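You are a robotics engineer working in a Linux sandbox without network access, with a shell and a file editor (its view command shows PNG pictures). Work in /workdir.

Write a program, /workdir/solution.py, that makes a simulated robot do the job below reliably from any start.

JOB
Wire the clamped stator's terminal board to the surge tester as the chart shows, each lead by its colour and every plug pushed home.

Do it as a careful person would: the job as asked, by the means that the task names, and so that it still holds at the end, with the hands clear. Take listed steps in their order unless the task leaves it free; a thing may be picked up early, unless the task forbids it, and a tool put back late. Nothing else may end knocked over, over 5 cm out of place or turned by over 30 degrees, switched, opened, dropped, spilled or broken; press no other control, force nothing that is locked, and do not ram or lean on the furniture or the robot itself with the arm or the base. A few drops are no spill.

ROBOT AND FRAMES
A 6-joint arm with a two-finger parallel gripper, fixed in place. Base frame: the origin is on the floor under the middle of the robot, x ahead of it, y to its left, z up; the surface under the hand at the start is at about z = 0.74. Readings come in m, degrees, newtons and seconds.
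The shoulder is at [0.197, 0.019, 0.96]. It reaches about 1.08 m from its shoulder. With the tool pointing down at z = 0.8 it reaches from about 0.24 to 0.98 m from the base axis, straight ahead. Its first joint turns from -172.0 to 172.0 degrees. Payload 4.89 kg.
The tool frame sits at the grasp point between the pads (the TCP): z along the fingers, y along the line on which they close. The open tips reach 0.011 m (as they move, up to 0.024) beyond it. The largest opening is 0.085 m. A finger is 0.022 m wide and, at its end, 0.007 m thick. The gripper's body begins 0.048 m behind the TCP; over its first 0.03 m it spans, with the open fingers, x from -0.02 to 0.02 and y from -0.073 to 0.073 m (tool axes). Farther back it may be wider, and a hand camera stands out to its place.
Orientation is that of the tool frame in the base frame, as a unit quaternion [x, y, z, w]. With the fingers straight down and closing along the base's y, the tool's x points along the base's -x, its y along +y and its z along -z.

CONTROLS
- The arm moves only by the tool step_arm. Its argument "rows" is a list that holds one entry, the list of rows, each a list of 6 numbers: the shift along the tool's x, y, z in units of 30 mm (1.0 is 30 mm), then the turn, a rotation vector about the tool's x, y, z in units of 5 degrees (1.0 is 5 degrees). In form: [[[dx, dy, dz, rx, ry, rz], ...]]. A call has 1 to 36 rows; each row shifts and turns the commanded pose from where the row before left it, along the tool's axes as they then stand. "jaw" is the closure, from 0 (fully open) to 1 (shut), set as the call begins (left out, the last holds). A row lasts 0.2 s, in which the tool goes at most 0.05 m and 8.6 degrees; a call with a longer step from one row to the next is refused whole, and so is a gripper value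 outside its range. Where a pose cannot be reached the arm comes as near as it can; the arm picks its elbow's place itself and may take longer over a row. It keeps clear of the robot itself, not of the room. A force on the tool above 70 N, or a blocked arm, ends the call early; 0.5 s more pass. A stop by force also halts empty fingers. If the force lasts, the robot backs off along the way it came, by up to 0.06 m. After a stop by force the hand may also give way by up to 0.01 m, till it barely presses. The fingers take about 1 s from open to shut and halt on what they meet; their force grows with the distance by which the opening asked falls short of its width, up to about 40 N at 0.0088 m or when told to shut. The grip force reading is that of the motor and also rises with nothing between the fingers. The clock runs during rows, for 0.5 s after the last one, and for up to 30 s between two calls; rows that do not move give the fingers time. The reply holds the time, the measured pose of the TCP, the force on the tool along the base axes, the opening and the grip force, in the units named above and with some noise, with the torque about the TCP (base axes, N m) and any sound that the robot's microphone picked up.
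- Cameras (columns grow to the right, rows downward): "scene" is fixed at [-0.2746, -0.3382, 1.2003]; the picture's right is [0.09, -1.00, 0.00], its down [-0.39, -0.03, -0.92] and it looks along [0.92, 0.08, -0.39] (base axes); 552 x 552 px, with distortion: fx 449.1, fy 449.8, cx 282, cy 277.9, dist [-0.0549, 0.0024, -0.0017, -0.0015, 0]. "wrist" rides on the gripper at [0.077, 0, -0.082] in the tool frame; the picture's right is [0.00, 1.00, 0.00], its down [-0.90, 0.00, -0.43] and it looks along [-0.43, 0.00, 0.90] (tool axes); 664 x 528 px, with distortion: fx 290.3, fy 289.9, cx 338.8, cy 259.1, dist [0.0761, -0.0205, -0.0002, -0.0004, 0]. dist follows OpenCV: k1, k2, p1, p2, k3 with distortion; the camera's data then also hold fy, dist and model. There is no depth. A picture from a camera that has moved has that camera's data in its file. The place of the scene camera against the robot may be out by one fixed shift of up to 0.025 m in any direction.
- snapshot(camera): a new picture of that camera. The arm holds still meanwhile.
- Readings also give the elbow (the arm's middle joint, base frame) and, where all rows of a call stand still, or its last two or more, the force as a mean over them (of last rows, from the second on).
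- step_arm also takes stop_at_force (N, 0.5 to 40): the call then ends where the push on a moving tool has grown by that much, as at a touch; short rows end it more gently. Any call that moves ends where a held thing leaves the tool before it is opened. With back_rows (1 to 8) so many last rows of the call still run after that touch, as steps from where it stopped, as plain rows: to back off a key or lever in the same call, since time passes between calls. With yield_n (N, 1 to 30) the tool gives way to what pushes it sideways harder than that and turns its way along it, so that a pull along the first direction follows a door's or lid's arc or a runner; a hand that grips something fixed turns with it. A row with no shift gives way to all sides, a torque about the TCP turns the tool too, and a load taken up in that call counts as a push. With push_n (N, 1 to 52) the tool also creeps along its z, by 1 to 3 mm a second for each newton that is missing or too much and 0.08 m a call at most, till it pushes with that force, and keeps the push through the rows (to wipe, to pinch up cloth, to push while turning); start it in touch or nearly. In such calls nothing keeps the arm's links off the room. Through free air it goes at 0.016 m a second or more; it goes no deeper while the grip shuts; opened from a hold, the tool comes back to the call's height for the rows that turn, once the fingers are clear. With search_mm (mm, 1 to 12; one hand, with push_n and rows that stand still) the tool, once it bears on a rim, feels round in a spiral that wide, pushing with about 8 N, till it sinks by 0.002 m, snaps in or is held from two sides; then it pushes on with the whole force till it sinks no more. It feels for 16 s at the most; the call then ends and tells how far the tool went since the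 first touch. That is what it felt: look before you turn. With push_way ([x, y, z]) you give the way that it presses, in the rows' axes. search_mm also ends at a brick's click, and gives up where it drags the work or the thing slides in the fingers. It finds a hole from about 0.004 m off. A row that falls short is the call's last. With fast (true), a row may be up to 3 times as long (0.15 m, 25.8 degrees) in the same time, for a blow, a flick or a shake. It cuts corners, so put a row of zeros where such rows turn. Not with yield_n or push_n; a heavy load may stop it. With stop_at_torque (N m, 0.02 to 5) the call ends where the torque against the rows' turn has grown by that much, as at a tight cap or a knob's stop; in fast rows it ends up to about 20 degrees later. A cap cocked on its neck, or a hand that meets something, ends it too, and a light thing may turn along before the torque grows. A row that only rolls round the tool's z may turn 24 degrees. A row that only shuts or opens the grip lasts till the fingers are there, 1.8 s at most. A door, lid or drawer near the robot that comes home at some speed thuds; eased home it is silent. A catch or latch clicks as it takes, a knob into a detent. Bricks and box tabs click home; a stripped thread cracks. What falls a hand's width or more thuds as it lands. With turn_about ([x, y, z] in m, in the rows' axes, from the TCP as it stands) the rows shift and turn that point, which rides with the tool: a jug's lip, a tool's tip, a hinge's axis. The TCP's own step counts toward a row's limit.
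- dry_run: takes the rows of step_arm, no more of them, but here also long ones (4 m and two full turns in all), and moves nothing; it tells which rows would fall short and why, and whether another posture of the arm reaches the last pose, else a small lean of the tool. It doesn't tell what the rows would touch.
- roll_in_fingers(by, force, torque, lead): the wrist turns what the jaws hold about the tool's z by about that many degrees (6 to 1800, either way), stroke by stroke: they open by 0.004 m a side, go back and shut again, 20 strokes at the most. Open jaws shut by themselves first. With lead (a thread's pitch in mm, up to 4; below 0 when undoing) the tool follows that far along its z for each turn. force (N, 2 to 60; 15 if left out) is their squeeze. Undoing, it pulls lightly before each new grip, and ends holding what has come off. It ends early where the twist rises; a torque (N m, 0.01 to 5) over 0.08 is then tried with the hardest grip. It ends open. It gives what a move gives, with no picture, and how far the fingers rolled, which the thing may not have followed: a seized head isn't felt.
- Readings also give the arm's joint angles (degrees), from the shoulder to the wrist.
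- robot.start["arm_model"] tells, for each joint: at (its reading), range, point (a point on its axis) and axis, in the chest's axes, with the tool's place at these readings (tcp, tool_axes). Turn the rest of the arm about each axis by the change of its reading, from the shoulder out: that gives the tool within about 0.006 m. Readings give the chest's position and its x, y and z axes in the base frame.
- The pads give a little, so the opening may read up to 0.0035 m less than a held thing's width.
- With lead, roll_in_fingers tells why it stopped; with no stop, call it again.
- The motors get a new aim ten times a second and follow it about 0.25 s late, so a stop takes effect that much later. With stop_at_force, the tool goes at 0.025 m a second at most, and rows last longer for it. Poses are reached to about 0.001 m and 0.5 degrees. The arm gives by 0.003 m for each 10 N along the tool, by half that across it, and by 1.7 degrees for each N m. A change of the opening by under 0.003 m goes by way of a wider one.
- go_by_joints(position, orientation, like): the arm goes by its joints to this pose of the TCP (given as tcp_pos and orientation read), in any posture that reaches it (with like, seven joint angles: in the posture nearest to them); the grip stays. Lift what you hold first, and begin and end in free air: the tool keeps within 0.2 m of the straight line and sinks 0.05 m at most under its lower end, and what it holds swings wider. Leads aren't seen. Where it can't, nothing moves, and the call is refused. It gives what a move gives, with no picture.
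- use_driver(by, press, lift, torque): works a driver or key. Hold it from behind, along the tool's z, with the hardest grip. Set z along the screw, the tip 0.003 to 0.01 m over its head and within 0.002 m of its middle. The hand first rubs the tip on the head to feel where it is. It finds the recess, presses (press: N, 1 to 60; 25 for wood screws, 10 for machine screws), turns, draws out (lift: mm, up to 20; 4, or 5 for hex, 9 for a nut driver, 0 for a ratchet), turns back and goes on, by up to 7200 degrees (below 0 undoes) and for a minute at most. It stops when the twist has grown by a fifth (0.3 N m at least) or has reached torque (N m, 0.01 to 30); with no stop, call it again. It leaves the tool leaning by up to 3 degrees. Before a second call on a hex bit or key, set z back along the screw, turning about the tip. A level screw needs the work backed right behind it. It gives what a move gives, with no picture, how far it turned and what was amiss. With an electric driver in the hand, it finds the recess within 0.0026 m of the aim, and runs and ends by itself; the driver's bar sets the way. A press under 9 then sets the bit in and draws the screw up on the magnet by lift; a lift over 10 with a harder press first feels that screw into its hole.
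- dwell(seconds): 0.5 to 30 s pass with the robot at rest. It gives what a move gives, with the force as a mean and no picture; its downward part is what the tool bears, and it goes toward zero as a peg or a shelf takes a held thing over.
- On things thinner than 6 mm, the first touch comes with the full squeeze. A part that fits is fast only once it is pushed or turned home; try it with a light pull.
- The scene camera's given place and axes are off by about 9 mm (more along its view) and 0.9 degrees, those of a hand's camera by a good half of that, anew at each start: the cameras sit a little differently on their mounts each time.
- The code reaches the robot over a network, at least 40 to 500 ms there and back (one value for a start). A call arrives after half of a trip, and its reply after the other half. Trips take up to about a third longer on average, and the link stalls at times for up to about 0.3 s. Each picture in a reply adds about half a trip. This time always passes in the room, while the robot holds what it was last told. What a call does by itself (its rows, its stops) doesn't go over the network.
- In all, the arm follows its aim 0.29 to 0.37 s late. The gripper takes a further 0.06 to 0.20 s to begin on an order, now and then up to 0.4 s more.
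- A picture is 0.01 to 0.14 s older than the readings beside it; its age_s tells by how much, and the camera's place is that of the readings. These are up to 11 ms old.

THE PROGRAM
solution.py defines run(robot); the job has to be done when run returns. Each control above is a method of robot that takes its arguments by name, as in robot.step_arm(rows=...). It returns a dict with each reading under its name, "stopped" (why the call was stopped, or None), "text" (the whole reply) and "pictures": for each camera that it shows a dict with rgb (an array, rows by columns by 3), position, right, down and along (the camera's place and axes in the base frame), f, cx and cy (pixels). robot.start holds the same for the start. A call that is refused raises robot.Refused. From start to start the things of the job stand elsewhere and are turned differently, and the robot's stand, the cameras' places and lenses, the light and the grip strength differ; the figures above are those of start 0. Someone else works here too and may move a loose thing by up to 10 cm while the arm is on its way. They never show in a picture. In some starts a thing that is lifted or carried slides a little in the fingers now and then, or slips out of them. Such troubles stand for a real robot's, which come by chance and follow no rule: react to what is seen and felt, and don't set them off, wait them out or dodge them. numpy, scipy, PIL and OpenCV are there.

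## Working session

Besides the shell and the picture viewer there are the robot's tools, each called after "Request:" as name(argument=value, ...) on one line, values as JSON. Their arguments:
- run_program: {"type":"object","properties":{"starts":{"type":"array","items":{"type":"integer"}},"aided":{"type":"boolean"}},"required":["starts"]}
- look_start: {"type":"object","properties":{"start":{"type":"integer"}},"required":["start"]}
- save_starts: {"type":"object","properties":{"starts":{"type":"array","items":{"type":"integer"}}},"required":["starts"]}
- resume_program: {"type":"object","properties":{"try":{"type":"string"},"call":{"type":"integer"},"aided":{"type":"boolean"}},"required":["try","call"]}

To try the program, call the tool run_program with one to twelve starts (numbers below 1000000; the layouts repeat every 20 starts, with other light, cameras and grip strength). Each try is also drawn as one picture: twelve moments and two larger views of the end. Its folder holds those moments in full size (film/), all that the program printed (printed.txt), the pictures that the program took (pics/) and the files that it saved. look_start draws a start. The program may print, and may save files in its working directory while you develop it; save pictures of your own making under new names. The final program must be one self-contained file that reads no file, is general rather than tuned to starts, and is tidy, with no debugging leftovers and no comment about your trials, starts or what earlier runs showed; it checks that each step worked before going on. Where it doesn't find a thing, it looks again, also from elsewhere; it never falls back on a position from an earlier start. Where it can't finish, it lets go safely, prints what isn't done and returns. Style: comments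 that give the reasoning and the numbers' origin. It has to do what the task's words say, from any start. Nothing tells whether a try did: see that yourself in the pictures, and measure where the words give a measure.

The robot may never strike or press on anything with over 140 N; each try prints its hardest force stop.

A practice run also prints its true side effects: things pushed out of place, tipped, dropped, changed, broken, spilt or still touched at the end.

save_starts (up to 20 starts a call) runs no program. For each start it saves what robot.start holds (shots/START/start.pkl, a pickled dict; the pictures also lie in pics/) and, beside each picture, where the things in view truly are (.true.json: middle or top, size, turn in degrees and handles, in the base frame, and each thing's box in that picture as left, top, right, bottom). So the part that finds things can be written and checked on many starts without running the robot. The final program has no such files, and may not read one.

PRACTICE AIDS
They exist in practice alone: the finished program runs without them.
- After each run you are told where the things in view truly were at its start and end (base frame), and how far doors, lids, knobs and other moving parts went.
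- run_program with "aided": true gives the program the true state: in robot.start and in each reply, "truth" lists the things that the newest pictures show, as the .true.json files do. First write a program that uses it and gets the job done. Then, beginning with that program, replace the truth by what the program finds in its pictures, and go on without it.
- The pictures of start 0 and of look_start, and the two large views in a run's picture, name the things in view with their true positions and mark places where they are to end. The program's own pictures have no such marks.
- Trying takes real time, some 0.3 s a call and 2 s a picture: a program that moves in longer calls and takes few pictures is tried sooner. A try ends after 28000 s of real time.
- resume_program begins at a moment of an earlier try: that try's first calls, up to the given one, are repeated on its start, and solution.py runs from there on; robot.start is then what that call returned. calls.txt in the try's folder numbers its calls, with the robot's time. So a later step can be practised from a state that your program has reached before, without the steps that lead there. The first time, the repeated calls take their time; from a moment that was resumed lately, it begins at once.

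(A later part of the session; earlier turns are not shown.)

```bash
cd /workdir && cat src/y_shift.py
```

```text
# ---------------------------------------------------------------- moving a plug that lies awkwardly

ROUND_CABLE = 0.016   # opening that clears a cable by 6 mm a side
ROUND_PIN = 0.009     # opening with which a finger fits between the pins of two plugs that touch
SHALLOW = 0.004       # finger tips this far below a plug's axis pass over a cable that lies beside it
CAGE = 0.018          # opening in which a lying plug is loose but cannot swing away


def steep_pose(point, yaw, tilt, depth, bank=0.0):
    """Fingers astride something that runs through `point` along `yaw`, their lowest corner `depth` below it.

    The hand leans along it by `tilt` and across it by `bank`."""
    lowest = PAD_CORNER[2] * np.cos(tilt) - PAD_CORNER[0] * abs(np.sin(tilt))
    turn = Rot.from_rotvec(heading(yaw) * bank).as_matrix()
    return point + turn @ (UP * (lowest - depth) - heading(yaw) * 0.02 * np.sin(tilt)), turn @ tool_axes(yaw, tilt, np.pi)


def turned(pose, about, angle, shift):
    """The pose turned about the upright through a point, then shifted."""
    turn = Rot.from_rotvec(UP * angle).as_matrix()
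    return about + turn @ (pose[0] - about) + shift, turn @ pose[1]


class Shifter(Hands):
    """Brings a plug that the leaning hand cannot take to where it can."""

    def steep_grips(self, point, way, depth, opening, others, tilts, swivels=(0,), bank=0.0, least=0.002):
        """Ways to stand the fingers astride a plug or a cable, as (cost, posture, turn from `way`, tilt)."""
        grips = []
        for kin in self.arm.postures:
            tries = [(back + swivel, tilt) for back in (0, np.pi) for swivel in swivels for tilt in np.radians(tilts)]
            poses = [steep_pose(point, bearing(way) + turn, tilt, depth, bank) for turn, tilt in tries]
            gaps = np.min([self.clearance([moved(pose, UP * up) for pose in poses], opening, kin) for up in (0.003, 0.025, LOOK_UP)], 0)
            change = 0.4 * (kin is not self.arm.kin)
            grips += [(abs(tilt - 0.2) + 2 * abs(np.sin(turn)) + change + 100 * max(0.008 - gap, 0), kin, turn, tilt)
                      for (turn, tilt), pose, gap in zip(tries, poses, gaps) if gap > least and fingers_fit(pose, opening, others)]
        return sorted(grips, key=lambda grip: grip[0])

    def slack(self, colour, points, spent=0.0):
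        """How much cable is left over between points and the lead's standing plug, from which 0.1 m goes to come down."""
        mates = self.sockets_with(colour)
        if not mates:
            return np.ones(np.shape(points)[:-1])
        return LEAD - spent - 0.10 - np.linalg.norm((points - self.bench.sockets[mates[0]])[..., :2], axis=-1)

    def handy_places(self, plug, sight, socket, postures):
        """Ways in which this plug could lie instead and be taken to its socket, the least trouble first."""
        bench, others = self.bench, sight.others(plug)
        grid = np.meshgrid(np.arange(-0.12, 0.15, 0.03), np.arange(-0.48, 0.49, 0.03), np.arange(-1.2, 1.21, 0.3))
        u, v, turn = (m.ravel() for m in grid)
        places, yaws = bench.origin + np.c_[u, v, 0 * u + RADIUS] @ bench.frame, bench.yaw + turn
        ways = np.c_[np.cos(yaws), np.sin(yaws), 0 * yaws]
        far = np.linalg.norm(places - plug.middle, axis=1)
        clutter = sight.cables.clutter(places + ways * np.array([-0.015, 0.005])[:, None, None], 0.018, plug.colour).max(0)
        # Wired leads hang in front of the panels, and a lead that is loose at both ends could slide over the table's edge.
        cost = (5 * far + 0.7 * np.abs(wrap(yaws - bearing(plug.way))) + 1.5 * clutter + 0.3 * np.abs(turn) + 0.5 * self.worn(places, 0.04)
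                + 0.5 * (np.abs(v) < 0.2) * bool(self.standing) + 8 * np.maximum(-u, 0) * (not self.sockets_with(plug.colour)))
        for twin in sight.twins(plug):
            # The stiff cable takes a loose twin along, as far as the move runs the way that this points.
            taken = twin.middle + twin.way * ((places - plug.middle) @ twin.way)[:, None]
            cost += 2 * (np.linalg.norm(taken - places, axis=1) < 0.04)
        order = np.flatnonzero((far > 0.025) & (far < 0.45) & (self.slack(plug.colour, places) > 0))
        order = order[np.argsort(cost[order])][:1200]
        handy = self.handiness(places[order], yaws[order], others, postures)
        tried = []
        for k in order[np.argsort(cost[order] + 3 * (1 - handy) + 99 * (handy < 0.5))][:np.sum(handy >= 0.5)]:
            if len(tried) < 25 and not any(np.linalg.norm(places[k] - places[t]) < 0.035 and abs(turn[k] - turn[t]) < 0.35 for t in tried):
                tried.append(k)
                laid = Plug(plug.colour, places[k] + ways[k] * BODY / 2, ways[k])
                if self.plan(laid, others, socket, postures):
                    yield laid

    def hop(self, start, end, kin):
        """Poses that lift a held plug as little as will do and lower it to just above another place, or None."""
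        for height in (0.03, 0.08, 0.14, 0.18):
            a, b = (at_height(pose, max(pose[0][2] + 0.015, end[0][2] + height)) for pose in (start, end))
            path = through(moved(start, UP * 0.004), a, b, moved(end, UP * 0.01))
            if self.passable(path, 0.03, 0.002, kin) and (
                    height == 0.18 or self.clearance(between(a, b), 0.03, kin, self.with_arches()).min() > -0.05):
                return path
        return None

    def move_plug(self, plug, sight, socket):
        """Take a plug from above, by its body or else by its pin, and lay it in a handy place.  Returns whether there was a way to."""
        others = sight.others(plug)
        # Close to a unit the hand may bank away from it, at the price of a shallower grip.
        grips = [(cost + extra + 0.8 * bool(turn) + 0.8 * bool(bank) + self.worn(plug.at(along), 0.01),
                  along, opening, kin, turn, tilt, depth, bank)
                 for extra, along, opening, tilts in ((0, -BODY / 2, ROUND_PLUG, (-15, 0, 15, 30, 45)), (1.2, PIN, ROUND_PIN, (-15, 0, 15)))
                 for depth, bank in ((SHALLOW, 0), (0.0025, 0.26), (0.0025, -0.26))
                 for cost, kin, turn, tilt in self.steep_grips(plug.at(along), plug.way, depth, opening, others, tilts, bank=bank)]
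        grips = sorted(grips, key=lambda grip: grip[0])[:16]
        # A plug that is let go turns back by half; so first come the grips from which the hand can lean over without that.
        groups = [([kin], [g for g in grips if g[1] < 0 and g[3] is kin and not g[4] and g[0] < grips[0][0] + 1])
                  for kin in self.arm.postures]
        for postures, group in sorted((g for g in groups if g[1]), key=lambda g: g[1][0][0]) + [(None, grips)]:
            for laid in self.handy_places(plug, sight, socket, postures) if group else ():
                for _, along, opening, kin, turn, tilt, depth, bank in group:
                    def pose_for(p):
                        return steep_pose(p.at(along), bearing(p.way) + turn, tilt, depth, bank * (p is not laid))

                    path = self.hop(pose_for(plug), pose_for(laid), kin)
                    if path:
                        note("move", self.bench.local(plug.middle), self.bench.local(laid.middle), np.degrees(wrap(bearing(laid.way) - bearing(plug.way))), along, kin.sense, turn, tilt, bank, bool(postures))
                        self.spots += [plug.at(along), laid.middle]
                        self.grip_plug(plug, kin, pose_for, opening)
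                        self.carry(path, step=0.02, settle=1, pull=5)
                        self.arm.go(*pose_for(laid), step=0.004, stop_at_force=3)
                        self.last_seen[plug.colour] = laid.middle
                        if not postures or not self.lean_over(laid, others, socket, self.twin_landing(plug, sight)):
                            self.let_go()
                        return True
        return False

    def lean_over(self, plug, others, socket, landing):
        """Change to the leaning grasp without letting the plug free, since its cable would spring back; then put it in."""
        arm = self.arm
        plan = self.plan(plug, others, socket, [arm.kin])
        if not plan:
            return False
        _, slant, yaw = plan
        grasp, held = grasp_pose(plug, slant), plug_in_hand(slant)
        # The pads' corner sags by 2 mm as the hand leans over.
        path = through(arm.aim, moved(arm.aim, UP * 0.003), moved(grasp, UP * 0.003), grasp)
        if not self.passable(path, CAGE, 0):
            return False
        face = plug.face
        for _ in range(2):
            self.gripped = None
            arm.grip(CAGE)
            if not arm.follow(path, settle=2, stop_at_force=7) and arm.pose[0][2] > grasp[0][2] + 0.004:
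                return False
            note("lean", np.degrees(slant), np.degrees(yaw - self.bench.yaw), (arm.pose[0] - grasp[0]) * 1000)
            self.close(THICK)
            # While it was loose, its cable may have drawn the plug along the fingers; then they take hold anew.
            slide = slip(held, plug_between_fingers([(arm.look(), arm.pose)], held, 0.1))[1]
            note("caged", slide * 1000)
            grasp = moved(grasp, plug.way * slide)
            if abs(slide) < 0.003 or not self.passable([grasp], CAGE, 0):
                break
            face, path = face + plug.way * slide, [grasp]
        self.deliver(Plug(plug.colour, face, heading(bearing(arm.pose[1][:, 2]))), socket, yaw, landing)
        return True

    def draw_cable(self, plug, sight, _socket):
        """Take a plug's cable and draw the plug along the table.  Returns whether there was a way to.

        The cable is stiff: over up to 0.1 m the plug follows as if on a rod and keeps two thirds of a turn.  From
        farther off it can only be pulled."""
        bench, line, others = self.bench, sight.cables.trace(plug), sight.others(plug)
        moves = np.array(list(product(np.arange(-1.75, 1.76, 0.35), (0.05, 0.08, 0.12, 0.16, 0.21), (-1, -0.5, 0, 0.5, 1))))
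        options, last = [], -9
        for i in range(4, min(len(line) - 2, 40)):
            point, way = line[i], unit(line[i - 2] - line[i + 2])
            beside = np.array([point + way * a + np.cross(UP, way) * b for a in (-0.01, 0, 0.01) for b in (-0.0105, 0.0105)])
            if i < last + 4 or bench.local(point)[0] < -0.2 or sight.cables.clutter(beside, 0.0035).max() > 0.5:
                continue
            grips = self.steep_grips(point, way, 0.001, ROUND_CABLE, others + [plug], (-15, 0, 15, 30, 45, 60), (0, -0.4, 0.4), least=0.004)
            if not grips:
                continue
            last = i
            angles, lengths, twists = moves[(i < 17) | (np.abs(moves[:, 0]) < 0.8) & (np.abs(moves[:, 0] - moves[:, 2]) < 0.4)].T
            ends = point + np.array([heading(bearing(-way) + a) * d for a, d in zip(angles, lengths)])
            middles = ends + Rot.from_rotvec(np.outer(0.67 * twists, UP)).apply(plug.middle - point)
            handy = self.handiness(middles, bearing(plug.way) + 0.67 * twists, others)
            good = (bench.local(ends)[:, 0] > -0.19) & (np.abs(bench.local(ends)[:, 1]) < 0.5) & (handy > 0.25)
            good &= self.slack(plug.colour, ends, 0.006 * i) > min(0, self.slack(plug.colour, point, 0.006 * i))
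            good &= np.linalg.norm(middles - plug.middle, axis=1) > 0.025
            cost = (grips[0][0] + 0.02 * i + self.worn(point, 0.015)
                    + 3 * lengths + 0.3 * np.abs(angles) + 0.5 * np.abs(twists) + 3 * (1 - handy))
            options += [(cost[k], point, way, grips, ends[k] - point, twists[k], middles[k]) for k in np.flatnonzero(good)]
        for _, point, way, grips, shift, twist, middle in sorted(options, key=lambda o: o[0])[:150]:
            for _, kin, turn, tilt in grips[:4]:
                pose = steep_pose(point, bearing(way) + turn, tilt, 0.001)
                end = turned(pose, point, twist, shift + UP * 0.008)
                if self.passable(between(moved(pose, UP * 0.008), end), ROUND_CABLE, 0.003, kin):
                    note("draw", len(line), bench.local(point), shift @ bench.frame.T, bench.local(middle), kin.sense, turn, tilt, twist)
                    self.spots.append(point)
                    self.grip_cable(plug.colour, point, way, kin, pose)
                    self.arm.go(*moved(self.arm.aim, UP * 0.008), settle=0)
                    self.arm.go(*end, step=0.02, stop_at_force=5)
                    self.let_go()
                    self.last_seen[plug.colour] = middle
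                    return True
        return False

    def grip_cable(self, colour, point, way, kin, pose):
        """Look at a cable once more from just above, set the fingers down astride it and close them."""
        arm = self.arm
        self.travel(moved(pose, UP * LOOK_UP), kin, opening=ROUND_PLUG)
        top = TopView(arm.look(), self.bench, 0.002, point, 0.06)
        offsets, side = np.arange(-0.012, 0.0121, 0.001), np.cross(UP, way)
        strips = point + offsets[:, None, None] * side + np.linspace(-0.008, 0.008, 9)[:, None] * way
        like = top.read(top.like[..., COLOURS.index(colour)], strips)
        like = np.convolve(like.mean(1), np.ones(3) / 3, "same") - 10 * np.abs(offsets)
        note("cable", like.max(), offsets[like.argmax()])
        if like.max() < 0.2:
            raise Trouble("the cable is not where it was seen")
        pose = moved(pose, side * offsets[like.argmax()])
        arm.go(*moved(pose, UP * 0.012), step=0.02, opening=ROUND_CABLE, stop_at_force=6)
        arm.go(*moved(pose, -UP * 0.003), step=0.003, stop_at_force=3)
        arm.go(*moved(arm.pose, UP * 0.001), settle=0)
        self.close(THIN)

    def haul_plan(self, source, target, landing):
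        """How to lift a lead by the plug that stands in one socket and put this into another, or the same.

        Returns (posture, pose at the source, hold, yaw at the target, plain path from the table, lifting paths), or None."""
        bench, point = self.bench, self.bench.sockets[source]
        corners = [(*bench.local(place)[:2], h) for place, h in ((point, 0.22), (point, 0.6), (landing, 0.6))]
        for u, kin, slant in product((0.04, -0.04), self.arm.postures, np.radians([32, 45])):
            held = plug_in_hand(slant)
            lay = grasp_pose(Plug("", bench.at(u, bench.local(landing)[1], RADIUS), bench.away), slant)
            for yaw in self.freest_yaws(held, target, kin)[:2]:
                path = self.carry_path(lay, held, target, yaw, kin, 0.002)
                lifting = path and self.lifting_paths(lay, held, target, yaw, kin, landing)
                for home in [upright_pose(point, held, y) for y in self.freest_yaws(held, source, kin)[:4]] if lifting else ():
                    up = self.turning_path(moved(home, UP * 0.05), lifting[1][0], held[0], corners, kin, 0.002)
                    if up:
                        return kin, home, held, yaw, path, (up, lifting[1])
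        return None

    def freest_yaws(self, held, socket, kin):
        """The directions of the fingers at a socket, first those that are square to the bench, off other leads and not yet tried."""
        yaws, gaps = self.insertion_yaws(held, socket, kin)
        tried = [self.worn(self.bench.sockets[socket] - 0.05 * heading(yaw), 0.005) for yaw in yaws]
        return yaws[np.argsort(np.abs(yaws - self.bench.yaw) - 50 * gaps + tried)]

    def haul(self, colour, empty):
        """Pull out a lead's standing plug, lift the lead clear and put the plug in again.  Returns whether there was a way to.

        That brings the far plug back from wherever it is, onto the table beside the socket that the near one goes into:
        its own, or else the lead's `empty` one.  The near plug is not laid down meanwhile, as a lift may kink its cable."""
        bench, source = self.bench, self.sockets_with(colour)[0]
        for target in (source, empty):
            beside = bench.at(0.1, 0.33 * np.sign(bench.local(bench.sockets[target])[1]))
            landing = self.landing(colour, self.overview(beside), beside)
            plan = self.haul_plan(source, target, landing)
            if plan:
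                break
        else:
            return False
        kin, home, held, yaw, path, lifting = plan
        note("haul", colour, source, target, kin.sense, bench.local(landing), np.degrees(bearing(home[1][:, 2]) - bench.yaw), np.degrees(yaw - bench.yaw))
        self.spots += [landing, bench.sockets[source] - 0.05 * heading(bearing(home[1][:, 2]))]
        self.reach_standing(home, kin)
        self.close(THICK)
        if not self.draw_out(0.03):
            self.withdraw()
            raise Trouble("the standing plug did not come out")
        del self.standing[source]
        self.last_seen[colour] = landing
        self.put_in(colour, held, target, yaw, path, lifting)
        return True
```

```bash
cd /workdir && cat src/f_plugs.py
```

```text
# ---------------------------------------------------------------- plugs

# A plug as measured in close pictures, along its axis from the body's front face.
PIN, BODY, BOOT, RADIUS, PIN_RADIUS = 0.016, 0.032, 0.010, 0.0075, 0.002
LEAD = 0.45    # length of a cable
HOLD = 0.023   # how far behind the face the pads hold a plug, so that the finger tips stay 8 mm off the panel


class Plug:
    """Middle of the body's front face and the way the pin points."""

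    def __init__(self, colour, face, way, quality=0.0):
        self.colour, self.face, self.way, self.quality = colour, np.array(face, float), unit(way), quality
        self.middle = self.at(-BODY / 2)

    def at(self, along):
        return self.face + self.way * along

    def gap(self, points):
        """Distance of points from the pin, the body and the boot."""
        along = (points - self.face) @ self.way
        off = np.linalg.norm(points - self.face - along[..., None] * self.way, axis=-1)
        return np.min([np.hypot(np.maximum(off - radius, 0), along - np.clip(along, low, high))
                       for low, high, radius in ((0, PIN, PIN_RADIUS), (-BODY, 0, RADIUS), (-BODY - BOOT, 0, 0.004))], axis=0)


class TopView:
    """A picture laid out on a level plane in the bench's frame, with each cell's likeness to the leads' colours."""

    CELL = 0.0015

    def __init__(self, view, bench, height, middle, reach):
        self.view, self.bench, self.height = view, bench, height
        steps = np.arange(-reach, reach, self.CELL)
        self.corner = bench.local(middle)[:2] - reach
        u, v = np.meshgrid(self.corner[0] + reach + steps, self.corner[1] + reach + steps, indexing="ij")
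        self.points = bench.origin + np.dstack([u, v, np.full_like(u, height)]) @ bench.frame
        uv = view.project(self.points)
        self.rgb = sample(view.rgb, uv)
        self.seen = view.inside(uv) & (sample(view.hand, uv) == 0) & ~bench.hides(view.pos, self.points)
        # The ground's brightness: a median over 6 cm, in which the thin leads do not count.
        grey = self.rgb.mean(2).astype(np.uint8)
        grey[~self.seen] = np.median(grey[self.seen]) if self.seen.any() else 0
        self.ground = cv2.medianBlur(grey, 41).astype(np.float32) + 1
        self.like = (likeness(self.rgb, self.ground) * self.seen[..., None]).astype(np.float32)

    def read(self, layer, points):
        cells = (self.bench.local(points)[..., :2] - self.corner) / self.CELL
        return sample(np.ascontiguousarray(layer, np.float32), cells[..., ::-1])

    def rough_plugs(self, colour):
        """Poses in which a plug of this colour may lie in the plane, best first.

        A plug is a bar of its colour with free sides, a tail at one end and a brass pin at the other."""
        like = np.ascontiguousarray(self.like[..., COLOURS.index(colour)])
        thick = cv2.filter2D(like, -1, disc_kernel(0, 0.0055, self.CELL))
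        around = cv2.filter2D(like, -1, disc_kernel(0.020, 0.025, self.CELL))
        middles = self.points[(thick > 0.55) & (around < 0.5) & (thick > cv2.dilate(thick, np.ones((5, 5))) - 0.12)]
        if len(middles) == 0:
            return []
        middles = middles[::len(middles) // 1500 + 1]
        tint = np.log(self.rgb.astype(np.float32) + 10)
        brass = tint[..., :2].min(2) - tint[..., 2]
        angles = np.radians(np.arange(0, 360, 10))
        ways = np.c_[np.cos(angles), np.sin(angles), 0 * angles]

        def mean(layer, along, across):
            """Mean over spots given in mm from the body's middle, for every middle and every way."""
            a, b = (m.reshape(-1, 1, 1) / 1000 for m in np.meshgrid(along, across))
            return self.read(layer, middles[:, None, None] + a * ways + b * np.cross(UP, ways)).mean(1)

        body = mean(like, (-13, -8, -3, 3, 8, 13), (-4.5, 0, 4.5))
        # The twin may lie right beside it, so one free side is nearly enough.
        sides = [0.6 * mean(like, (-12, 0, 12), (12.5 * s,)) + 0.6 * mean(like, (-23, 23), (7 * s,)) for s in (-1, 1)]
        beside = 0.7 * np.minimum(*sides) + 0.3 * np.maximum(*sides)
        tail = mean(like, (-23, -27), (0,)) - mean(like, (37, 40), (0,))
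        pin = np.clip(mean(brass, (24, 27, 30), (0,)) - mean(brass, (24, 27, 30), (-6, 6)), -0.1, 0.4)
        score = body - beside + 0.25 * tail + pin
        best = [(i, score[i].argmax()) for i in np.argsort(-score.max(1)) if score[i].max() > 0.9]
        return [Plug(colour, middles[i] + ways[k] * BODY / 2, ways[k], score[i, k]) for i, k in best]

    def plugs(self, colour):
        """The plugs of this colour that lie in the plane, and things that may be plugs but did not fit well."""
        tried, fits = [], []
        for rough in self.rough_plugs(colour):
            if len(tried) < 10 and not (any(p.quality > 0.9 and p.gap(rough.middle) < 0.005 for _, p in fits) or any(
                    np.linalg.norm(t.middle - rough.middle) < 0.005 and t.way @ rough.way > 0.99 for t in tried)):
                tried.append(rough)
                fits.append((rough, fit_lying(self.view, rough)))
        sure, doubtful = [], []
        for rough, plug in sorted(fits, key=lambda f: -f[1].quality - 0.3 * f[0].quality):
            if any(p.gap(plug.middle) < 0.005 for p in sure + doubtful):
                continue
            if plug.quality > 0.75 and plug.quality + rough.quality > 1.85:
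                sure.append(plug)
            elif rough.quality > 1.1 and plug.quality + rough.quality > 1.7:
                doubtful.append(rough)
        return sure, doubtful

    def trace(self, plug):
        """Points 6 mm apart along the cable from a plug's boot on, as far as its colour can be followed."""
        like = np.ascontiguousarray(self.like[..., COLOURS.index(plug.colour)])
        points, angle = [np.r_[plug.at(-BODY - BOOT)[:2], self.bench.table + self.height]], bearing(-plug.way)
        turns, blind, known = np.linspace(-0.6, 0.6, 13), 0, 1
        while len(points) < 55 and blind < 4:
            ways = np.array([heading(angle + t) for t in turns])
            ahead = self.read(like, points[-1] + ways[:, None] * np.array([0.003, 0.006, 0.009, 0.012])[:, None]).mean(1)
            k = (ahead - 0.2 * np.abs(turns)).argmax()
            angle += turns[k]
            points.append(points[-1] + 0.006 * heading(angle))
            # Under another lead the cable may be out of sight for longer.
            if ahead[k] > 0.15:
                blind, known = 0, len(points)
            else:
                blind += 0.3 if self.read(self.like, points[-1]).max() > 0.6 else 1
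        return np.array(points[:known])

    def covers(self, plug, colours, length):
        """How often leads of these other colours pass over the cable, from this plug on for that length."""
        line = self.trace(plug)[:int(length / 0.006)]
        if len(line) < 3 or not colours:
            return 0
        fine = np.array([np.interp(np.arange(0, len(line) - 1, 0.2), np.arange(len(line)), c) for c in line.T]).T
        across = np.cross(UP, unit(np.gradient(fine, axis=0)))[:, None] * np.linspace(-0.002, 0.002, 5)[:, None]
        like = self.read(self.like, fine[:, None] + across)
        own = like[..., COLOURS.index(plug.colour)].max(1)
        other = like[:, 2, [COLOURS.index(c) for c in colours]].max(1)
        hidden = (own < 0.5 * np.median(own)) & (other > 0.4)
        return int(np.sum(np.diff(np.flatnonzero(hidden), prepend=-9) > 4))

    def flanks(self, plug):
        """How much it looks as if another lead's cable ran so close along the plug that the pads would pinch it too.

        There it hides under the plug's curve, so it is looked for on straight lines both ahead of and behind the body."""
        offset, slope, along = np.meshgrid(np.linspace(-0.012, 0.012, 17), np.linspace(-0.6, 0.6, 17),
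                                           np.r_[0.025:0.042:0.004, -0.033:-0.012:0.005], indexing="ij")
        points = plug.at(-HOLD) + along[..., None] * plug.way + (offset + slope * along)[..., None] * np.cross(UP, plug.way)
        like = self.read(self.like, points)
        return np.delete(np.minimum(like[:, :, :5].mean(2), like[:, :, 5:].mean(2)), COLOURS.index(plug.colour), -1).max()

    def clutter(self, points, radius, but=None):
        """How surely some lead, other than of the colour `but`, lies within the radius of each place."""
        like = self.like[..., [colour != but for colour in COLOURS]].max(2)
        return ramp(self.read(cv2.dilate(like, (disc_kernel(0, radius, self.CELL) > 0).astype(np.uint8)), points), 0.35, 0.75)


# The outline as rows of (place along the axis, radius, rounding, way the end faces or 0 for a side, angle from the middle).
OUTLINE = np.array([(-s, RADIUS, 0, 0, a) for s in np.linspace(0.003, BODY - 0.004, 6) for a in (-90, 90)]
                   + [(s, PIN_RADIUS, 0, 0, a) for s in (0.008, 0.011) for a in (-90, 90)]
                   + [(-BODY - s, 0.0041 - 0.12 * s, 0, 0, a) for s in (0.004, 0.0075) for a in (-90, 90)]
                   + [(-0.0016, RADIUS - 0.0016, 0.0016, 1, a) for a in (-55, -42, -30, 30, 42, 55)]
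                   + [(0.003 - BODY, RADIUS - 0.003, 0.003, -1, a) for a in (-80, -65, 65, 80)]
                   + [(PIN - 0.001, 0.0002, 0.001, 1, a) for a in (-20, 0, 20)])


def outline(face, way, eye, table=OUTLINE):
    """Points on the outline of a plug, or of many, as seen from `eye`, and the outward normals there."""
    def dot(a, b):
        return (a * b).sum(-1, keepdims=True)

    along, radius, rounding, sense, angle = table.T[:, :, None]
    face, way = face[..., None, :], way[..., None, :]
    middle = face + way * along
    near = eye - face - way * dot(eye - face, way)
    distance = np.sqrt(dot(near, near))
    near = near / distance
    # A side's edge is where the sight line grazes it; of a rim, the half shows that reaches farther out.
    angle = np.where(sense == 0, np.sign(angle) * np.arccos(np.minimum(radius / distance, 0.9)), np.radians(angle))
    half = np.where(sense * dot(middle - eye, way) < 0, -1, 1)
    radial = half * near * np.cos(angle) + np.cross(way, near) * np.sin(angle)
    spot = middle + radius * radial
    normal = unit(np.cross(np.cross(way, radial), spot - eye) + 1e-12)
    normal = np.where(sense == 0, radial, normal * np.sign(dot(normal, radial + sense * way)))
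    return spot + rounding * normal, normal


def fit_plug(views, guess, doubt, spans=(0.004, 0.0025, 0.0015)):
    """Fit a plug's pose to its edges in the pictures.  `doubt(face, way)` gives further misses that should be zero.

    The quality is the share of outline points that found an edge within 0.5 mm or 0.7 pixels."""
    across = unit(np.cross(guess.way, UP if abs(guess.way[2]) < 0.9 else heading(0)))
    turns = np.array([across, np.cross(guess.way, across)])

    def pose(x):
        return guess.face + x[:3], unit(guess.way + x[3:5] @ turns)

    x = np.zeros(6)   # shift, turn, and the pixels by which blur and shading move every edge outward
    for span in spans:
        seen = []
        for view in views:
            points, normals = outline(*pose(x), view.pos)
            uv = view.project(points)
            out = view.project(points + 0.001 * normals) - uv
            per_mm = np.linalg.norm(out, axis=1)
            out /= per_mm[:, None] + 1e-9
            steps = np.arange(-1, 1.001, 0.04) * max(span * 1000 * np.median(per_mm), 2.5)
            line = uv[:, None] + out[:, None] * steps[None, :, None]
            change = sample(view.tones, line + 0.5 * out[:, None]) - sample(view.tones, line - 0.5 * out[:, None])
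            slope = np.linalg.norm(change, axis=2)
            peak = (slope * np.exp(-0.7 * (steps / steps[-1]) ** 2)).argmax(1)
            weight = np.maximum(slope - 0.6 * slope[np.arange(len(peak)), peak][:, None], 0)
            weight *= np.abs(steps[None] - steps[peak][:, None]) < 1.5
            edge = uv + out * ((weight * steps).sum(1) / (weight.sum(1) + 1e-9))[:, None]
            use = view.inside(uv, 4) & (slope[np.arange(len(peak)), peak] > 3)
            seen.append((view, edge, out, use, np.maximum(0.7, 0.5 * per_mm)))

        def edge_misses(x):
            return np.concatenate([(((view.project(outline(*pose(x), view.pos)[0]) - edge) * out).sum(1) + x[5]) * use
                                   for view, edge, out, use, _ in seen])

        def misses(x):
            m = edge_misses(x) / 0.35
            return np.r_[np.sign(m) * np.sqrt(4 * np.log1p(m * m / 4)), doubt(*pose(x)), x[5] / 0.2]

        x = least_squares(misses, x, x_scale=[0.001] * 3 + [0.03] * 2 + [0.3], max_nfev=12).x
    good = (np.abs(edge_misses(x)) < np.concatenate([s[4] for s in seen])) & np.concatenate([s[3] for s in seen])
    return Plug(guess.colour, *pose(x), good.mean())


def fit_lying(view, rough):
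    """A lying plug's pose from one picture.  Its height is taken as known, since shadows spoil a guess from its size."""
    return fit_plug([view], rough, lambda face, way: [(face - way * BODY / 2 - rough.middle)[2] / 0.0004, (way - rough.way)[2] / 0.02])


# Spots on one side of a held plug, as in OUTLINE, and their weights; a weight below 0 wants no edge there.
FLANK = np.array([(s / 1000, PIN_RADIUS, 0, 0, 90, 0.7) for s in range(6, 14)]
                 + [(s / 1000, PIN_RADIUS, 0, 0, 90, -0.7) for s in range(18, 22)]
                 + [(-s / 1000, 0.0072, 0, 0, 90, 0.5) for s in range(1, 5)]
                 + [(-BODY - s / 1000, 0.0041 - 0.00012 * s, 0, 0, 90, 0.7) for s in range(4, 10)]
                 + [(-BODY - BOOT - s / 1000, 0.0033, 0, 0, 90, -0.5) for s in range(2, 5)]
                 + [(PIN - 0.002, 0.0001, 0.002, 1, a, 1.5) for a in (0, 30)]
                 + [(-0.0016, RADIUS - 0.0018, 0.0016, 1, a, 1.2) for a in (28, 40, 52, 65)]
                 + [(0.003 - BODY, RADIUS - 0.003, 0.003, -1, a, 0.7) for a in (60, 75)]
                 + [(0.0003 - BODY - BOOT, 0.0025, 0.0003, -1, a, 0.8) for a in (50, 65)])


def plug_between_fingers(sights, held, most_turn=0.72):
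    """Face and way in tool axes of the plug in the hand, from pictures (view, tool pose) with different backgrounds.

    Between flat pads a plug can only turn about where they hold it and slide along, so that is searched.  An edge
    counts as far as it shows on both sides of the plug and in every picture, which one of the background does not."""
    pivot, slant = held[0] - held[1] * HOLD, np.arctan2(held[1][0], held[1][2])
    table = np.vstack([FLANK[:, :5], FLANK[:, :5] * [1, 1, 1, 1, -1]])
    camera, (place, axes) = sights[0]
    best = np.zeros(3)   # turn, slide, and shift sideways with the fingers
    for spans, counts in (((0, 0, 0.002), (1, 1, 41)), ((most_turn, 0.014, 0), (37, 41, 1)), ((0.06, 0.0015, 0.001), (13, 11, 21))):
        tries = np.array([m.ravel() for m in np.meshgrid(*(b + np.linspace(-s, s, c) for b, s, c in zip(best, spans, counts)))]).T
        ways = np.c_[np.sin(slant + tries[:, 0]), 0 * tries[:, 0], np.cos(slant + tries[:, 0])]
        faces = pivot + ways * (HOLD + tries[:, 1:2]) + [0, 1, 0] * tries[:, 2:]
        points, normals = outline(place + faces @ axes.T, ways @ axes.T, camera.pos, table)
        pixels = [camera.project(points + side * normals) for side in (-0.0004, 0.0004)]
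        edges = []
        for view, _ in sights:
            inner, outer = (sample(view.tones, uv) for uv in pixels)
            edges.append(np.tanh(np.linalg.norm(outer - inner, axis=2) / (inner + outer + 60).sum(2) / 0.07) ** 0.7)
        edge = (np.min(edges, axis=0) + np.mean(edges, axis=0)) / 2
        score = np.minimum(*np.split(edge, 2, axis=1)) @ FLANK[:, 5] - np.abs(tries) @ (2, 50, 0)
        k = score.argmax()
        best = tries[k]
    return faces[k], ways[k]


# Spots on a standing plug, as in OUTLINE: eight on its sides, six on each half of its upper rim and six on its lower rim.
STANDING = np.array([(-s, RADIUS if s < BODY else 0.0035, 0, 0, a) for s in (0.014, 0.02, 0.026, 0.037) for a in (-90, 90)]
                    + [(0.003 - BODY, RADIUS - 0.003, 0.003, -1, a) for a in (-70, -55, -40, 40, 55, 70)]
                    + [(0.003 - BODY, RADIUS - 0.003, 0.003, 1, a) for a in (-50, -30, -10, 10, 30, 50)]
                    + [(-0.0016, RADIUS - 0.0016, 0.0016, 1, a) for a in (-55, -33, -11, 11, 33, 55)])


def could_be(colour, rgb, ground):
    """How well pixels would suit an upright plug of this colour, lit or shaded, on a panel as bright as `ground`."""
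    like, light = likeness(rgb, ground), rgb.mean(-1) / ground
    if colour == "white":
        return ramp(like[..., :4].max(-1), 0.5, 0.1) * ramp(light, 0.45, 0.65)
    if colour == "black":
        return ramp(like[..., :4].max(-1), 0.7, 0.3) * ramp(light, 0.65, 0.45)
    return ramp(like[..., COLOURS.index(colour)], 0.2, 0.7)


def standing_plug(views, socket, colour):
    """How clearly a plug of this colour shows in a socket, and how much better it fits flush than 4 to 13 mm high.

    A spot scores 1 if the picture's edge runs along the outline there with that colour inside, and 0 by chance."""
    heights = np.r_[-0.001:0.0011:0.001, 0.004:0.0131:0.001]
    faces, scores, weights = socket + heights[:, None] * UP, [], []
    for view in views:
        points, normals = outline(faces, 0 * faces - UP, view.pos, STANDING)
        uv = view.project(points)
        out = unit(view.project(points + 0.001 * normals) - uv + 1e-9)
        pairs = [(sample(view.tones, uv + 0.7 * step), sample(view.tones, uv - 0.7 * step)) for step in (out, out[..., ::-1] * [1, -1])]
        across, along = (((a - b) ** 2).sum(-1) / ((a + b).sum(-1) + 180) ** 2 for a, b in pairs)
        panel = sample(view.rgb, view.project(socket + 0.02 * np.array([heading(a) for a in np.linspace(0, 6.2, 24)])))
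        own = could_be(colour, sample(view.rgb, uv - 1.5 * out), np.percentile(panel.mean(1), 70) + 1)
        scores.append(own * (across - along) / (across + along + 1e-4))
        # A view counts the more, the nearer and flatter it is and the less of the plug's body other leads hide.
        ray, free = view.pos - socket, np.all(view.inside(uv) & (sample(view.hand, uv) == 0))
        weights.append(free * np.linalg.norm(ray[:2]) / (ray @ ray) * (own[1:6, :6].mean() + 0.05) + 1e-9)
    score = np.average(scores, axis=0, weights=weights)
    # The rims tell the height; whether a plug is there at all is told by its upper part, which no socket ring resembles.
    rims = score[:, 8:].mean(1)
    return score[:, :14].mean(1).max(), rims[:3].max() - rims[3:].max()
```

```bash
cd /workdir && cat src/w_job.py
```

```text
# ---------------------------------------------------------------- getting about and looking

CAMERA = np.array([0.077, 0.0, -0.082])   # the hand camera's given place in the tool frame
SIGHT = unit([-0.24, 0.0, 0.97])   # in tool axes: the middle of that part of the picture which the fingers leave free
LOOPS = np.array([(-0.22, 0.10, -0.18, 0.18, 0.15)])   # the box round the panels in which wired leads hang


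class Sight:
    """What one look down at the table shows: plugs, things that may be plugs, and the cables."""

    def __init__(self, view, bench, middle, loose):
        """`loose` tells how many plugs of each colour there are to find."""
        top = TopView(view, bench, RADIUS, middle, 0.33)
        self.plugs, self.doubtful = [], []
        for colour, count in loose.items():
            sure, doubtful = top.plugs(colour)
            self.plugs += sure[:count]
            self.doubtful += doubtful if len(sure) < count else []
        self.bench, self.loose, self.eye, self.cables = bench, loose, view.pos, TopView(view, bench, 0.002, middle, 0.33)

    def others(self, plug):
        return [p for p in self.plugs + self.doubtful if p is not plug]

    def twins(self, plug):
        return [p for p in self.plugs if p.colour == plug.colour and p is not plug]

    def covers(self, plug):
        """How often other loose leads pass over this plug's share of its cable: its half, or all that is not in the air."""
        share = 0.52 if self.loose[plug.colour] == 2 else 0.7
        return self.cables.covers(plug, [colour for colour in self.loose if colour != plug.colour], share * LEAD)

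    def sweeps(self, plug):
        """Whether this plug's twin lies between it and a unit, against which its cable would sweep the twin."""
        return any(self.bench.room(twin.middle) < min(0.09, self.bench.room(plug.middle)) for twin in self.twins(plug))


class Scout:
    """Moves the empty hand round the bench and looks."""

    def __init__(self, robot):
        self.robot, self.arm = robot, Arm(robot)
        self.base = self.arm.kin.base
        self.bench = None
        self.standing = {}    # socket: colour of the plug that is home in it
        self.last_seen = {}   # colour: where a loose plug of it was seen last
        self.side = 1         # of the panels, left or right, on which the hand worked last
        self.phantoms = []    # places at which a closer look showed no plug

    def sockets_with(self, colour):
        return [socket for socket, c in self.standing.items() if c == colour]

    def open_colours(self):
        return [colour for colour in COLOURS if len(self.sockets_with(colour)) < 2]

    def obstacles(self, half=0.008, top=BODY + BOOT + 0.003, but=None):
        """The fixed things and a box round every standing plug."""
        feet = self.bench.local(self.bench.sockets[[socket for socket in self.standing if socket != but]])
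        return np.vstack([self.bench.boxes] + [(u - half, u + half, v - half, v + half, h + top) for u, v, h in feet])

    def with_arches(self):
        """The fixed things and the space in which the springy cables of standing plugs arch, up to 0.16 m high."""
        if not self.bench:
            return None
        v = self.bench.local(self.bench.sockets[list(self.standing)])[:, 1]
        return np.vstack([self.bench.boxes] + [(-0.12, 0.06, x - 0.06, x + 0.06, 0.16) for x in v])

    def clearance(self, path, opening, kin=None, boxes=None):
        """For each pose the gap between hand or arm and the things on the bench.

        Near a joint's limit a degree counts as a millimetre, so that one margin serves for both."""
        kin = kin or self.arm.kin
        places, axes = np.array([p for p, _ in path]), np.array([R for _, R in path])
        q = kin.joints(places, axes)
        margin = np.degrees(kin.margin(q)) / 1000
        gaps = np.where(margin > 0.004, 1.0, np.where(margin > 0, margin, -1.0))
        good = gaps > -1
        if self.bench is not None and good.any():
            balls = hand_balls(opening)
            points = np.concatenate([places[good, None] + np.einsum("nij,kj->nki", axes[good], balls[:, :3]), kin.forward(q[good])[2]], 1)
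            radii = np.r_[balls[:, 3], 0.065, 0.08, 0.075, 0.065]   # the hand, then the forearm and the wrist's housings
            # The finger tips may come right down to the table, so they are not held against it.
            over_table = points[..., 2] - self.bench.table + np.where(radii < 0.005, 0.03, 0)
            room = np.minimum(self.bench.room(points, self.obstacles() if boxes is None else boxes), over_table)
            gaps[good] = np.minimum(gaps[good], (room - radii).min(1))
        return gaps

    def passable(self, path, opening, gap, kin=None):
        """Whether the arm can run through all the poses, keeping this gap and with no joint passing its end stop."""
        q = (kin or self.arm.kin).joints(np.array([p for p, _ in path]), np.array([R for _, R in path]))
        return np.abs(np.diff(q, axis=0)).max(initial=0) < 0.5 and self.clearance(path, opening, kin).min() > gap

    def among_loops(self, path):
        return (self.clearance(path, 0.06, boxes=LOOPS) < 0) & bool(self.standing)

    def move(self, path, settle=1, **options):
        """Follow a path.  Among the wired leads, stop at a pull of 5 N, since 9 N on a cable would draw its plug."""
        inside = np.flatnonzero(self.among_loops(path))
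        first, last = (inside[0], inside[-1] + 1) if len(inside) else (0, 0)
        parts = [(part, guard) for part, guard in ((path[:first], {}), (path[first:last], {"stop_at_force": 5}), (path[last:], {})) if part]
        return all(self.arm.follow(part, settle=settle * (part is parts[-1][0]), **options, **guard) for part, guard in parts)

    def swing(self, a, b):
        """Poses from a to b with every joint turning evenly, which keeps them all within their ranges."""
        kin = self.arm.kin
        qa, qb = kin.joints(*a)[0], kin.joints(*b)[0]
        if np.isnan(qa + qb).any():
            return between(a, b)
        q = np.linspace(qa, qb, int(np.abs(qb - qa).max() / np.radians(2)) + 3)[1:-1]
        q[:, :2] = np.maximum(q[:, :2], kin.mast(q) + 0.075)
        return list(zip(*kin.forward(q)[:2])) + [b]

    def raised(self, pose, z):
        """The pose lifted towards height z, drawn in or out from the shoulder as far as the arm's reach asks."""
        inward = heading(bearing(self.base - pose[0]))
        for share in (1, 0.7, 0.4):
            for back in sorted(np.arange(-0.1, 0.2, 0.01), key=abs):
                lifted = (pose[0] + UP * share * max(z - pose[0][2], 0) + inward * back, pose[1])
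                if self.clearance([lifted], 0.03)[0] > 0.004 and self.passable(between(pose, lifted), 0.03, -0.01):
                    return lifted
        return pose

    def rise(self):
        """Lift the hand out from among the wired leads; only when all gentle ways have failed does it pull harder."""
        arm = self.arm
        for pull, turn in ((4, 180), (4, 90), (4, -90), (5, 0), (6, 180), (8, 90), (12, -90), (20, 0)):
            if (not self.among_loops([arm.aim])[0]
                    or arm.follow(between(arm.aim, self.raised(arm.aim, self.bench.table + 0.22)), stop_at_force=pull)):
                return
            note("hooked", arm.force, self.bench.local(arm.pose[0]))
            # Give the cable slack and step out from under it, first away from the side on which the camera stands out.
            low = moved(arm.aim, -0.025 * UP)
            path = through(arm.aim, low, moved(low, 0.07 * heading(bearing(arm.aim[1][:, 0]) + np.radians(turn))))
            free = np.argmax(np.r_[self.clearance(path, arm.width) < 0.002, True])
            if free:
                arm.follow(path[:free], stop_at_force=3)
        raise Trouble("the hand is caught in a cable")

    def travel(self, goal, kin=None, opening=None, settle=2):
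        """Take the empty hand to a pose, over the top of the leads that stand in the sockets."""
        arm = self.arm
        self.rise()
        if kin not in (None, arm.kin):
            self.change_posture(kin, bearing(goal[0] - self.base))
        table = self.bench.table if self.bench else TABLE
        ways = []
        for height in (0.17, 0.23, 0.30, 0.37):
            a, b = self.raised(arm.aim, table + height), self.raised(goal, table + height)
            over = self.swing(a, b)
            gap = min(min(p[2] for p, _ in over) - table - 0.12, self.clearance(over, WIDE, boxes=self.with_arches()).min())
            ways.append((min(gap, 0.02) if self.among_loops(over).any() else gap, between(arm.aim, a) + over + between(b, goal)))
            if ways[-1][0] > 0.02:
                break
        arrived = self.move(max(ways, key=lambda way: way[0])[1], opening=opening, settle=settle)
        if not arrived and not arm.reading["stopped"]:
            # The arm would not take some pose on that way; high over the bench it can find a way of its own.
            arm.go(*self.raised(arm.aim, table + 0.4))
            arm.go_by_joints(*self.raised(goal, table + 0.4), arm.kin)
            arrived = self.move(between(arm.aim, goal), opening=opening, settle=settle)
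        if not arrived:
            raise Trouble(f"the arm was stopped on its way: {arm.reading['stopped'] or 'out of reach'}")
        arm.trim()

    def change_posture(self, kin, towards):
        """The wrist is turned over high above the table and near the base, where nothing stands."""
        arm = self.arm
        # Farther left than 0.7 the elbow would meet the mast.  Where the arm finds no way, another place is tried.
        for yaw in (np.clip(towards, -1.2, 0.7), -0.5, 0.0, -0.9, 0.4):
            place = np.r_[self.base[:2], 1.13] + 0.45 * heading(yaw)
            self.travel((place, tool_axes(yaw, 0.5, np.pi - arm.kin.sense * 0.9)), settle=0)
            with suppress(Trouble):
                arm.go_by_joints(place, tool_axes(yaw, 0.5, np.pi - 0.9 * (kin.sense > 0)), kin)
            if arm.kin is kin:
                return
            note("no turn", yaw)
        raise Trouble("the wrist did not turn over")

    def viewpoint(self, target, distance, yaw=None, lean=0.25, roll=0.0):
        """The free pose nearest to one that looks at the target along `yaw`, `lean` from straight down."""
        yaw = bearing(target - self.base) if yaw is None else yaw
        poses, costs = [], []
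        for farther in (0, 0.06, 0.12):
            for turn in np.radians([0, -15, 15, -30, 30, -50, 50, -75, 75, -110, 110]):
                for more in np.radians(np.arange(-24, 50, 6)):
                    sight = heading(yaw + turn) * np.sin(lean + more) - UP * np.cos(lean + more)
                    axes = Rot.from_rotvec(sight * roll).as_matrix() @ tool_axes(yaw + turn, lean + more + np.arcsin(-SIGHT[0]), np.pi)
                    poses.append((target - sight * (distance + farther) - axes @ CAMERA, axes))
                    costs.append(abs(more) + 0.4 * abs(turn) + 6 * farther)
        costs = np.where((self.clearance(poses, WIDE) > 0.03) & ~self.among_loops(poses), costs, np.inf)
        if np.isinf(costs.min()):
            raise Trouble("no pose to look from")
        return poses[costs.argmin()]

    def look_at(self, target, distance, **how):
        self.travel(self.viewpoint(target, distance, **how), opening=WIDE)
        return self.arm.look()

    def find_units(self, aside):
        """Rough places of the board and the tester, and a view of them.  Glare may hide either, so the looks are pooled."""
        arm, base, z = self.arm, self.base, TABLE + PANEL_HEIGHT
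        hints = [found[0][:3] for picture in self.robot.start["pictures"].values()
                 for found in find_panels(View(picture), z, base) if found]
        own = bearing(np.array(self.robot.start["tcp_pos"]) - base)
        # If the first pictures mislead or show nothing, the hand sweeps round the middle of the arm's reach.
        sweep = [np.r_[base[:2], z] + 0.55 * heading(np.clip(own + a, -1.5, 1.5)) for a in (0, -0.6, 0.6, -1.2, 1.2, -1.8, 1.8)]
        targets = ([np.median(hints, axis=0)] if hints else []) + sweep
        if arm.kin is not arm.postures[0]:
            self.change_posture(arm.postures[0], bearing(targets[0] - base))
        boards, testers = [], []
        for target in targets:
            # Where one unit shows, the hand looks at it from other sides.
            for turn, lean in ((0, 0.25), (0.5, 0.5), (-0.5, 0.5), (0, 0.65)):
                view = self.look_at(target, 0.40, yaw=bearing(target - base) + aside + turn, lean=lean)
                new = find_panels(view, z, base)
                boards, testers = new[0] + boards, new[1] + testers
                note("units", len(new[0]), len(new[1]), len(hints))
                if side_by_side(boards, testers):
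                    return side_by_side(boards, testers), view
                if any(new):
                    target = (new[0] + new[1])[0][:3]
                elif lean == 0.25 and not (hints and target is targets[0]):
                    break
        raise Trouble("the terminal board and the tester were not found")

    def survey(self, aside):
        """Fit both panels and the hand camera's mount to views from several sides, all turned by `aside`."""
        self.bench, self.arm.mount = None, np.zeros(6)
        panels, *views = self.find_units(aside)
        self.bench = bench = Bench(panels)
        for v, distance, turn, lean, roll in ((0.03, 0.24, -0.5, 0.3, -0.9), (-0.03, 0.24, 0.5, 0.3, 0.9), (0, 0.22, 0, 0.75, 0)):
            views.append(self.look_at(bench.at(0, v, PANEL_HEIGHT), distance, yaw=bench.yaw + aside + turn, lean=lean, roll=roll))
        # Glare can hide a ring and the white one may not show at all; five of a panel's six pin its grid down.
        for distance, turn, lean in ((0.28, 0, 0.1), (0.26, -0.3, 0.6), (0.26, 0.3, 0.6), (0.2, 0, 0.4)):
            panels = [best_window(views, panel) for panel in panels]
            for reach in (0.006, 0.003, 0.002):
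                sightings = [(view, p, i, ring_centre(view, point, reach))
                             for view in views for p in (0, 1) for i, point in enumerate(grid_points(panels[p]))]
                sightings = [s for s in sightings if s[3] is not None]
                self.arm.mount, panels, miss = calibrate(sightings, panels)
            self.bench = bench = Bench(panels)
            twice = np.bincount([6 * s[1] + s[2] for s in sightings], minlength=12) >= 2
            if min(twice[:6].sum(), twice[6:].sum()) >= 5 and miss < 0.5:
                note("survey", len(sightings), miss, self.arm.mount, panels)
                return views
            note("more", len(sightings), miss)
            views.append(self.look_at(bench.at(0, 0, PANEL_HEIGHT), distance, yaw=bench.yaw + aside + turn, lean=lean))
        raise Trouble("the sockets could not be made out")

    def colours_of_sockets(self, views, aside):
        """The lead's colour for each of the twelve sockets, from the chart.  The tester's own rings tell which group is its."""
        bench = self.bench
        circle = 0.008 * np.array([heading(a) for a in np.linspace(0, 2 * np.pi, 24)])
        rings = np.array([np.median(sample(view.rgb, view.project(bench.sockets[6:, None] + circle)), axis=1) for view in views])
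        # Glare only adds light, so each ring is taken from the view in which it is darkest but one.
        rings = name_colours(rings[np.argsort(rings.sum(2), axis=0)[1], np.arange(6)])[0]
        for distance, turn, lean in ((0.38, 0, 0.9), (0.33, 0.3, 1.0), (0.43, -0.3, 0.8), (0.30, 0, 0.8)):
            groups = read_chart(self.look_at(bench.at(0.28, 0, 0.12), distance, yaw=bench.yaw + aside + turn, lean=lean), bench)
            note("chart", groups, rings)
            if groups:
                return groups[1] + groups[0] if groups[0] == rings != groups[1] else groups[0] + groups[1]
        raise Trouble("the chart could not be read")

    def study(self):
        """Find the sockets and return their colours; if that fails, begin anew with other viewpoints."""
        for aside in (0, 0.25, -0.25):
            try:
                return self.colours_of_sockets(self.survey(aside), aside)
            except SETBACKS as trouble:
                print(f"Looking again: {trouble}")
        raise Trouble("the wiring was not begun")

    def overview(self, target, distance=0.37, turn=0.0):
        """Look down at the table.  From 0.37 m a plug is still 12 pixels wide, and a picture takes in one side of the bench."""
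        loose = {colour: 2 - len(self.sockets_with(colour)) for colour in self.open_colours()}
        sight = Sight(self.look_at(target, distance, yaw=self.bench.yaw + turn), self.bench, target, loose)
        sight.plugs = [p for p in sight.plugs if p.quality > 0.9 or all(p.gap(place) > 0.01 for place in self.phantoms)]
        self.last_seen.update({plug.colour: plug.face for plug in sorted(sight.plugs, key=lambda p: p.quality)})
        return sight

    def find(self, colours):
        """A sight that shows a loose plug of one of these colours, or None."""
        bench = self.bench
        hints = bench.local([self.last_seen.get(colour, bench.origin) for colour in colours])[:, :2]
        # The leads lie beside the panels, but may have been drawn to the front.  One side is finished before the other.
        places = [(u, v * side) for u, v in ((0.05, 0.33), (-0.1, 0.15), (-0.1, 0.45)) for side in (1, -1)]
        places.sort(key=lambda p: np.linalg.norm(hints - p, axis=1).min() + 0.1 * (p[0] < 0) + 0.15 * (p[1] * self.side < 0))
        looks = [(bench.at(*p), 0.37, 0.0) for p in places] + [(bench.at(*p), 0.3, -0.6 * np.sign(p[1])) for p in places[:3]]
        closer = 3
        while looks:
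            try:
                sight = self.overview(*looks.pop(0))
            except Trouble as trouble:
                print(f"Looking from elsewhere: {trouble}")
                continue
            if any(p.colour in colours for p in sight.plugs):
                return sight
            for rough in [p for p in sight.doubtful if p.colour in colours][:min(closer, 1)]:
                closer -= 1
                looks.insert(0, (rough.middle, 0.25, 0.0))
        return None
```

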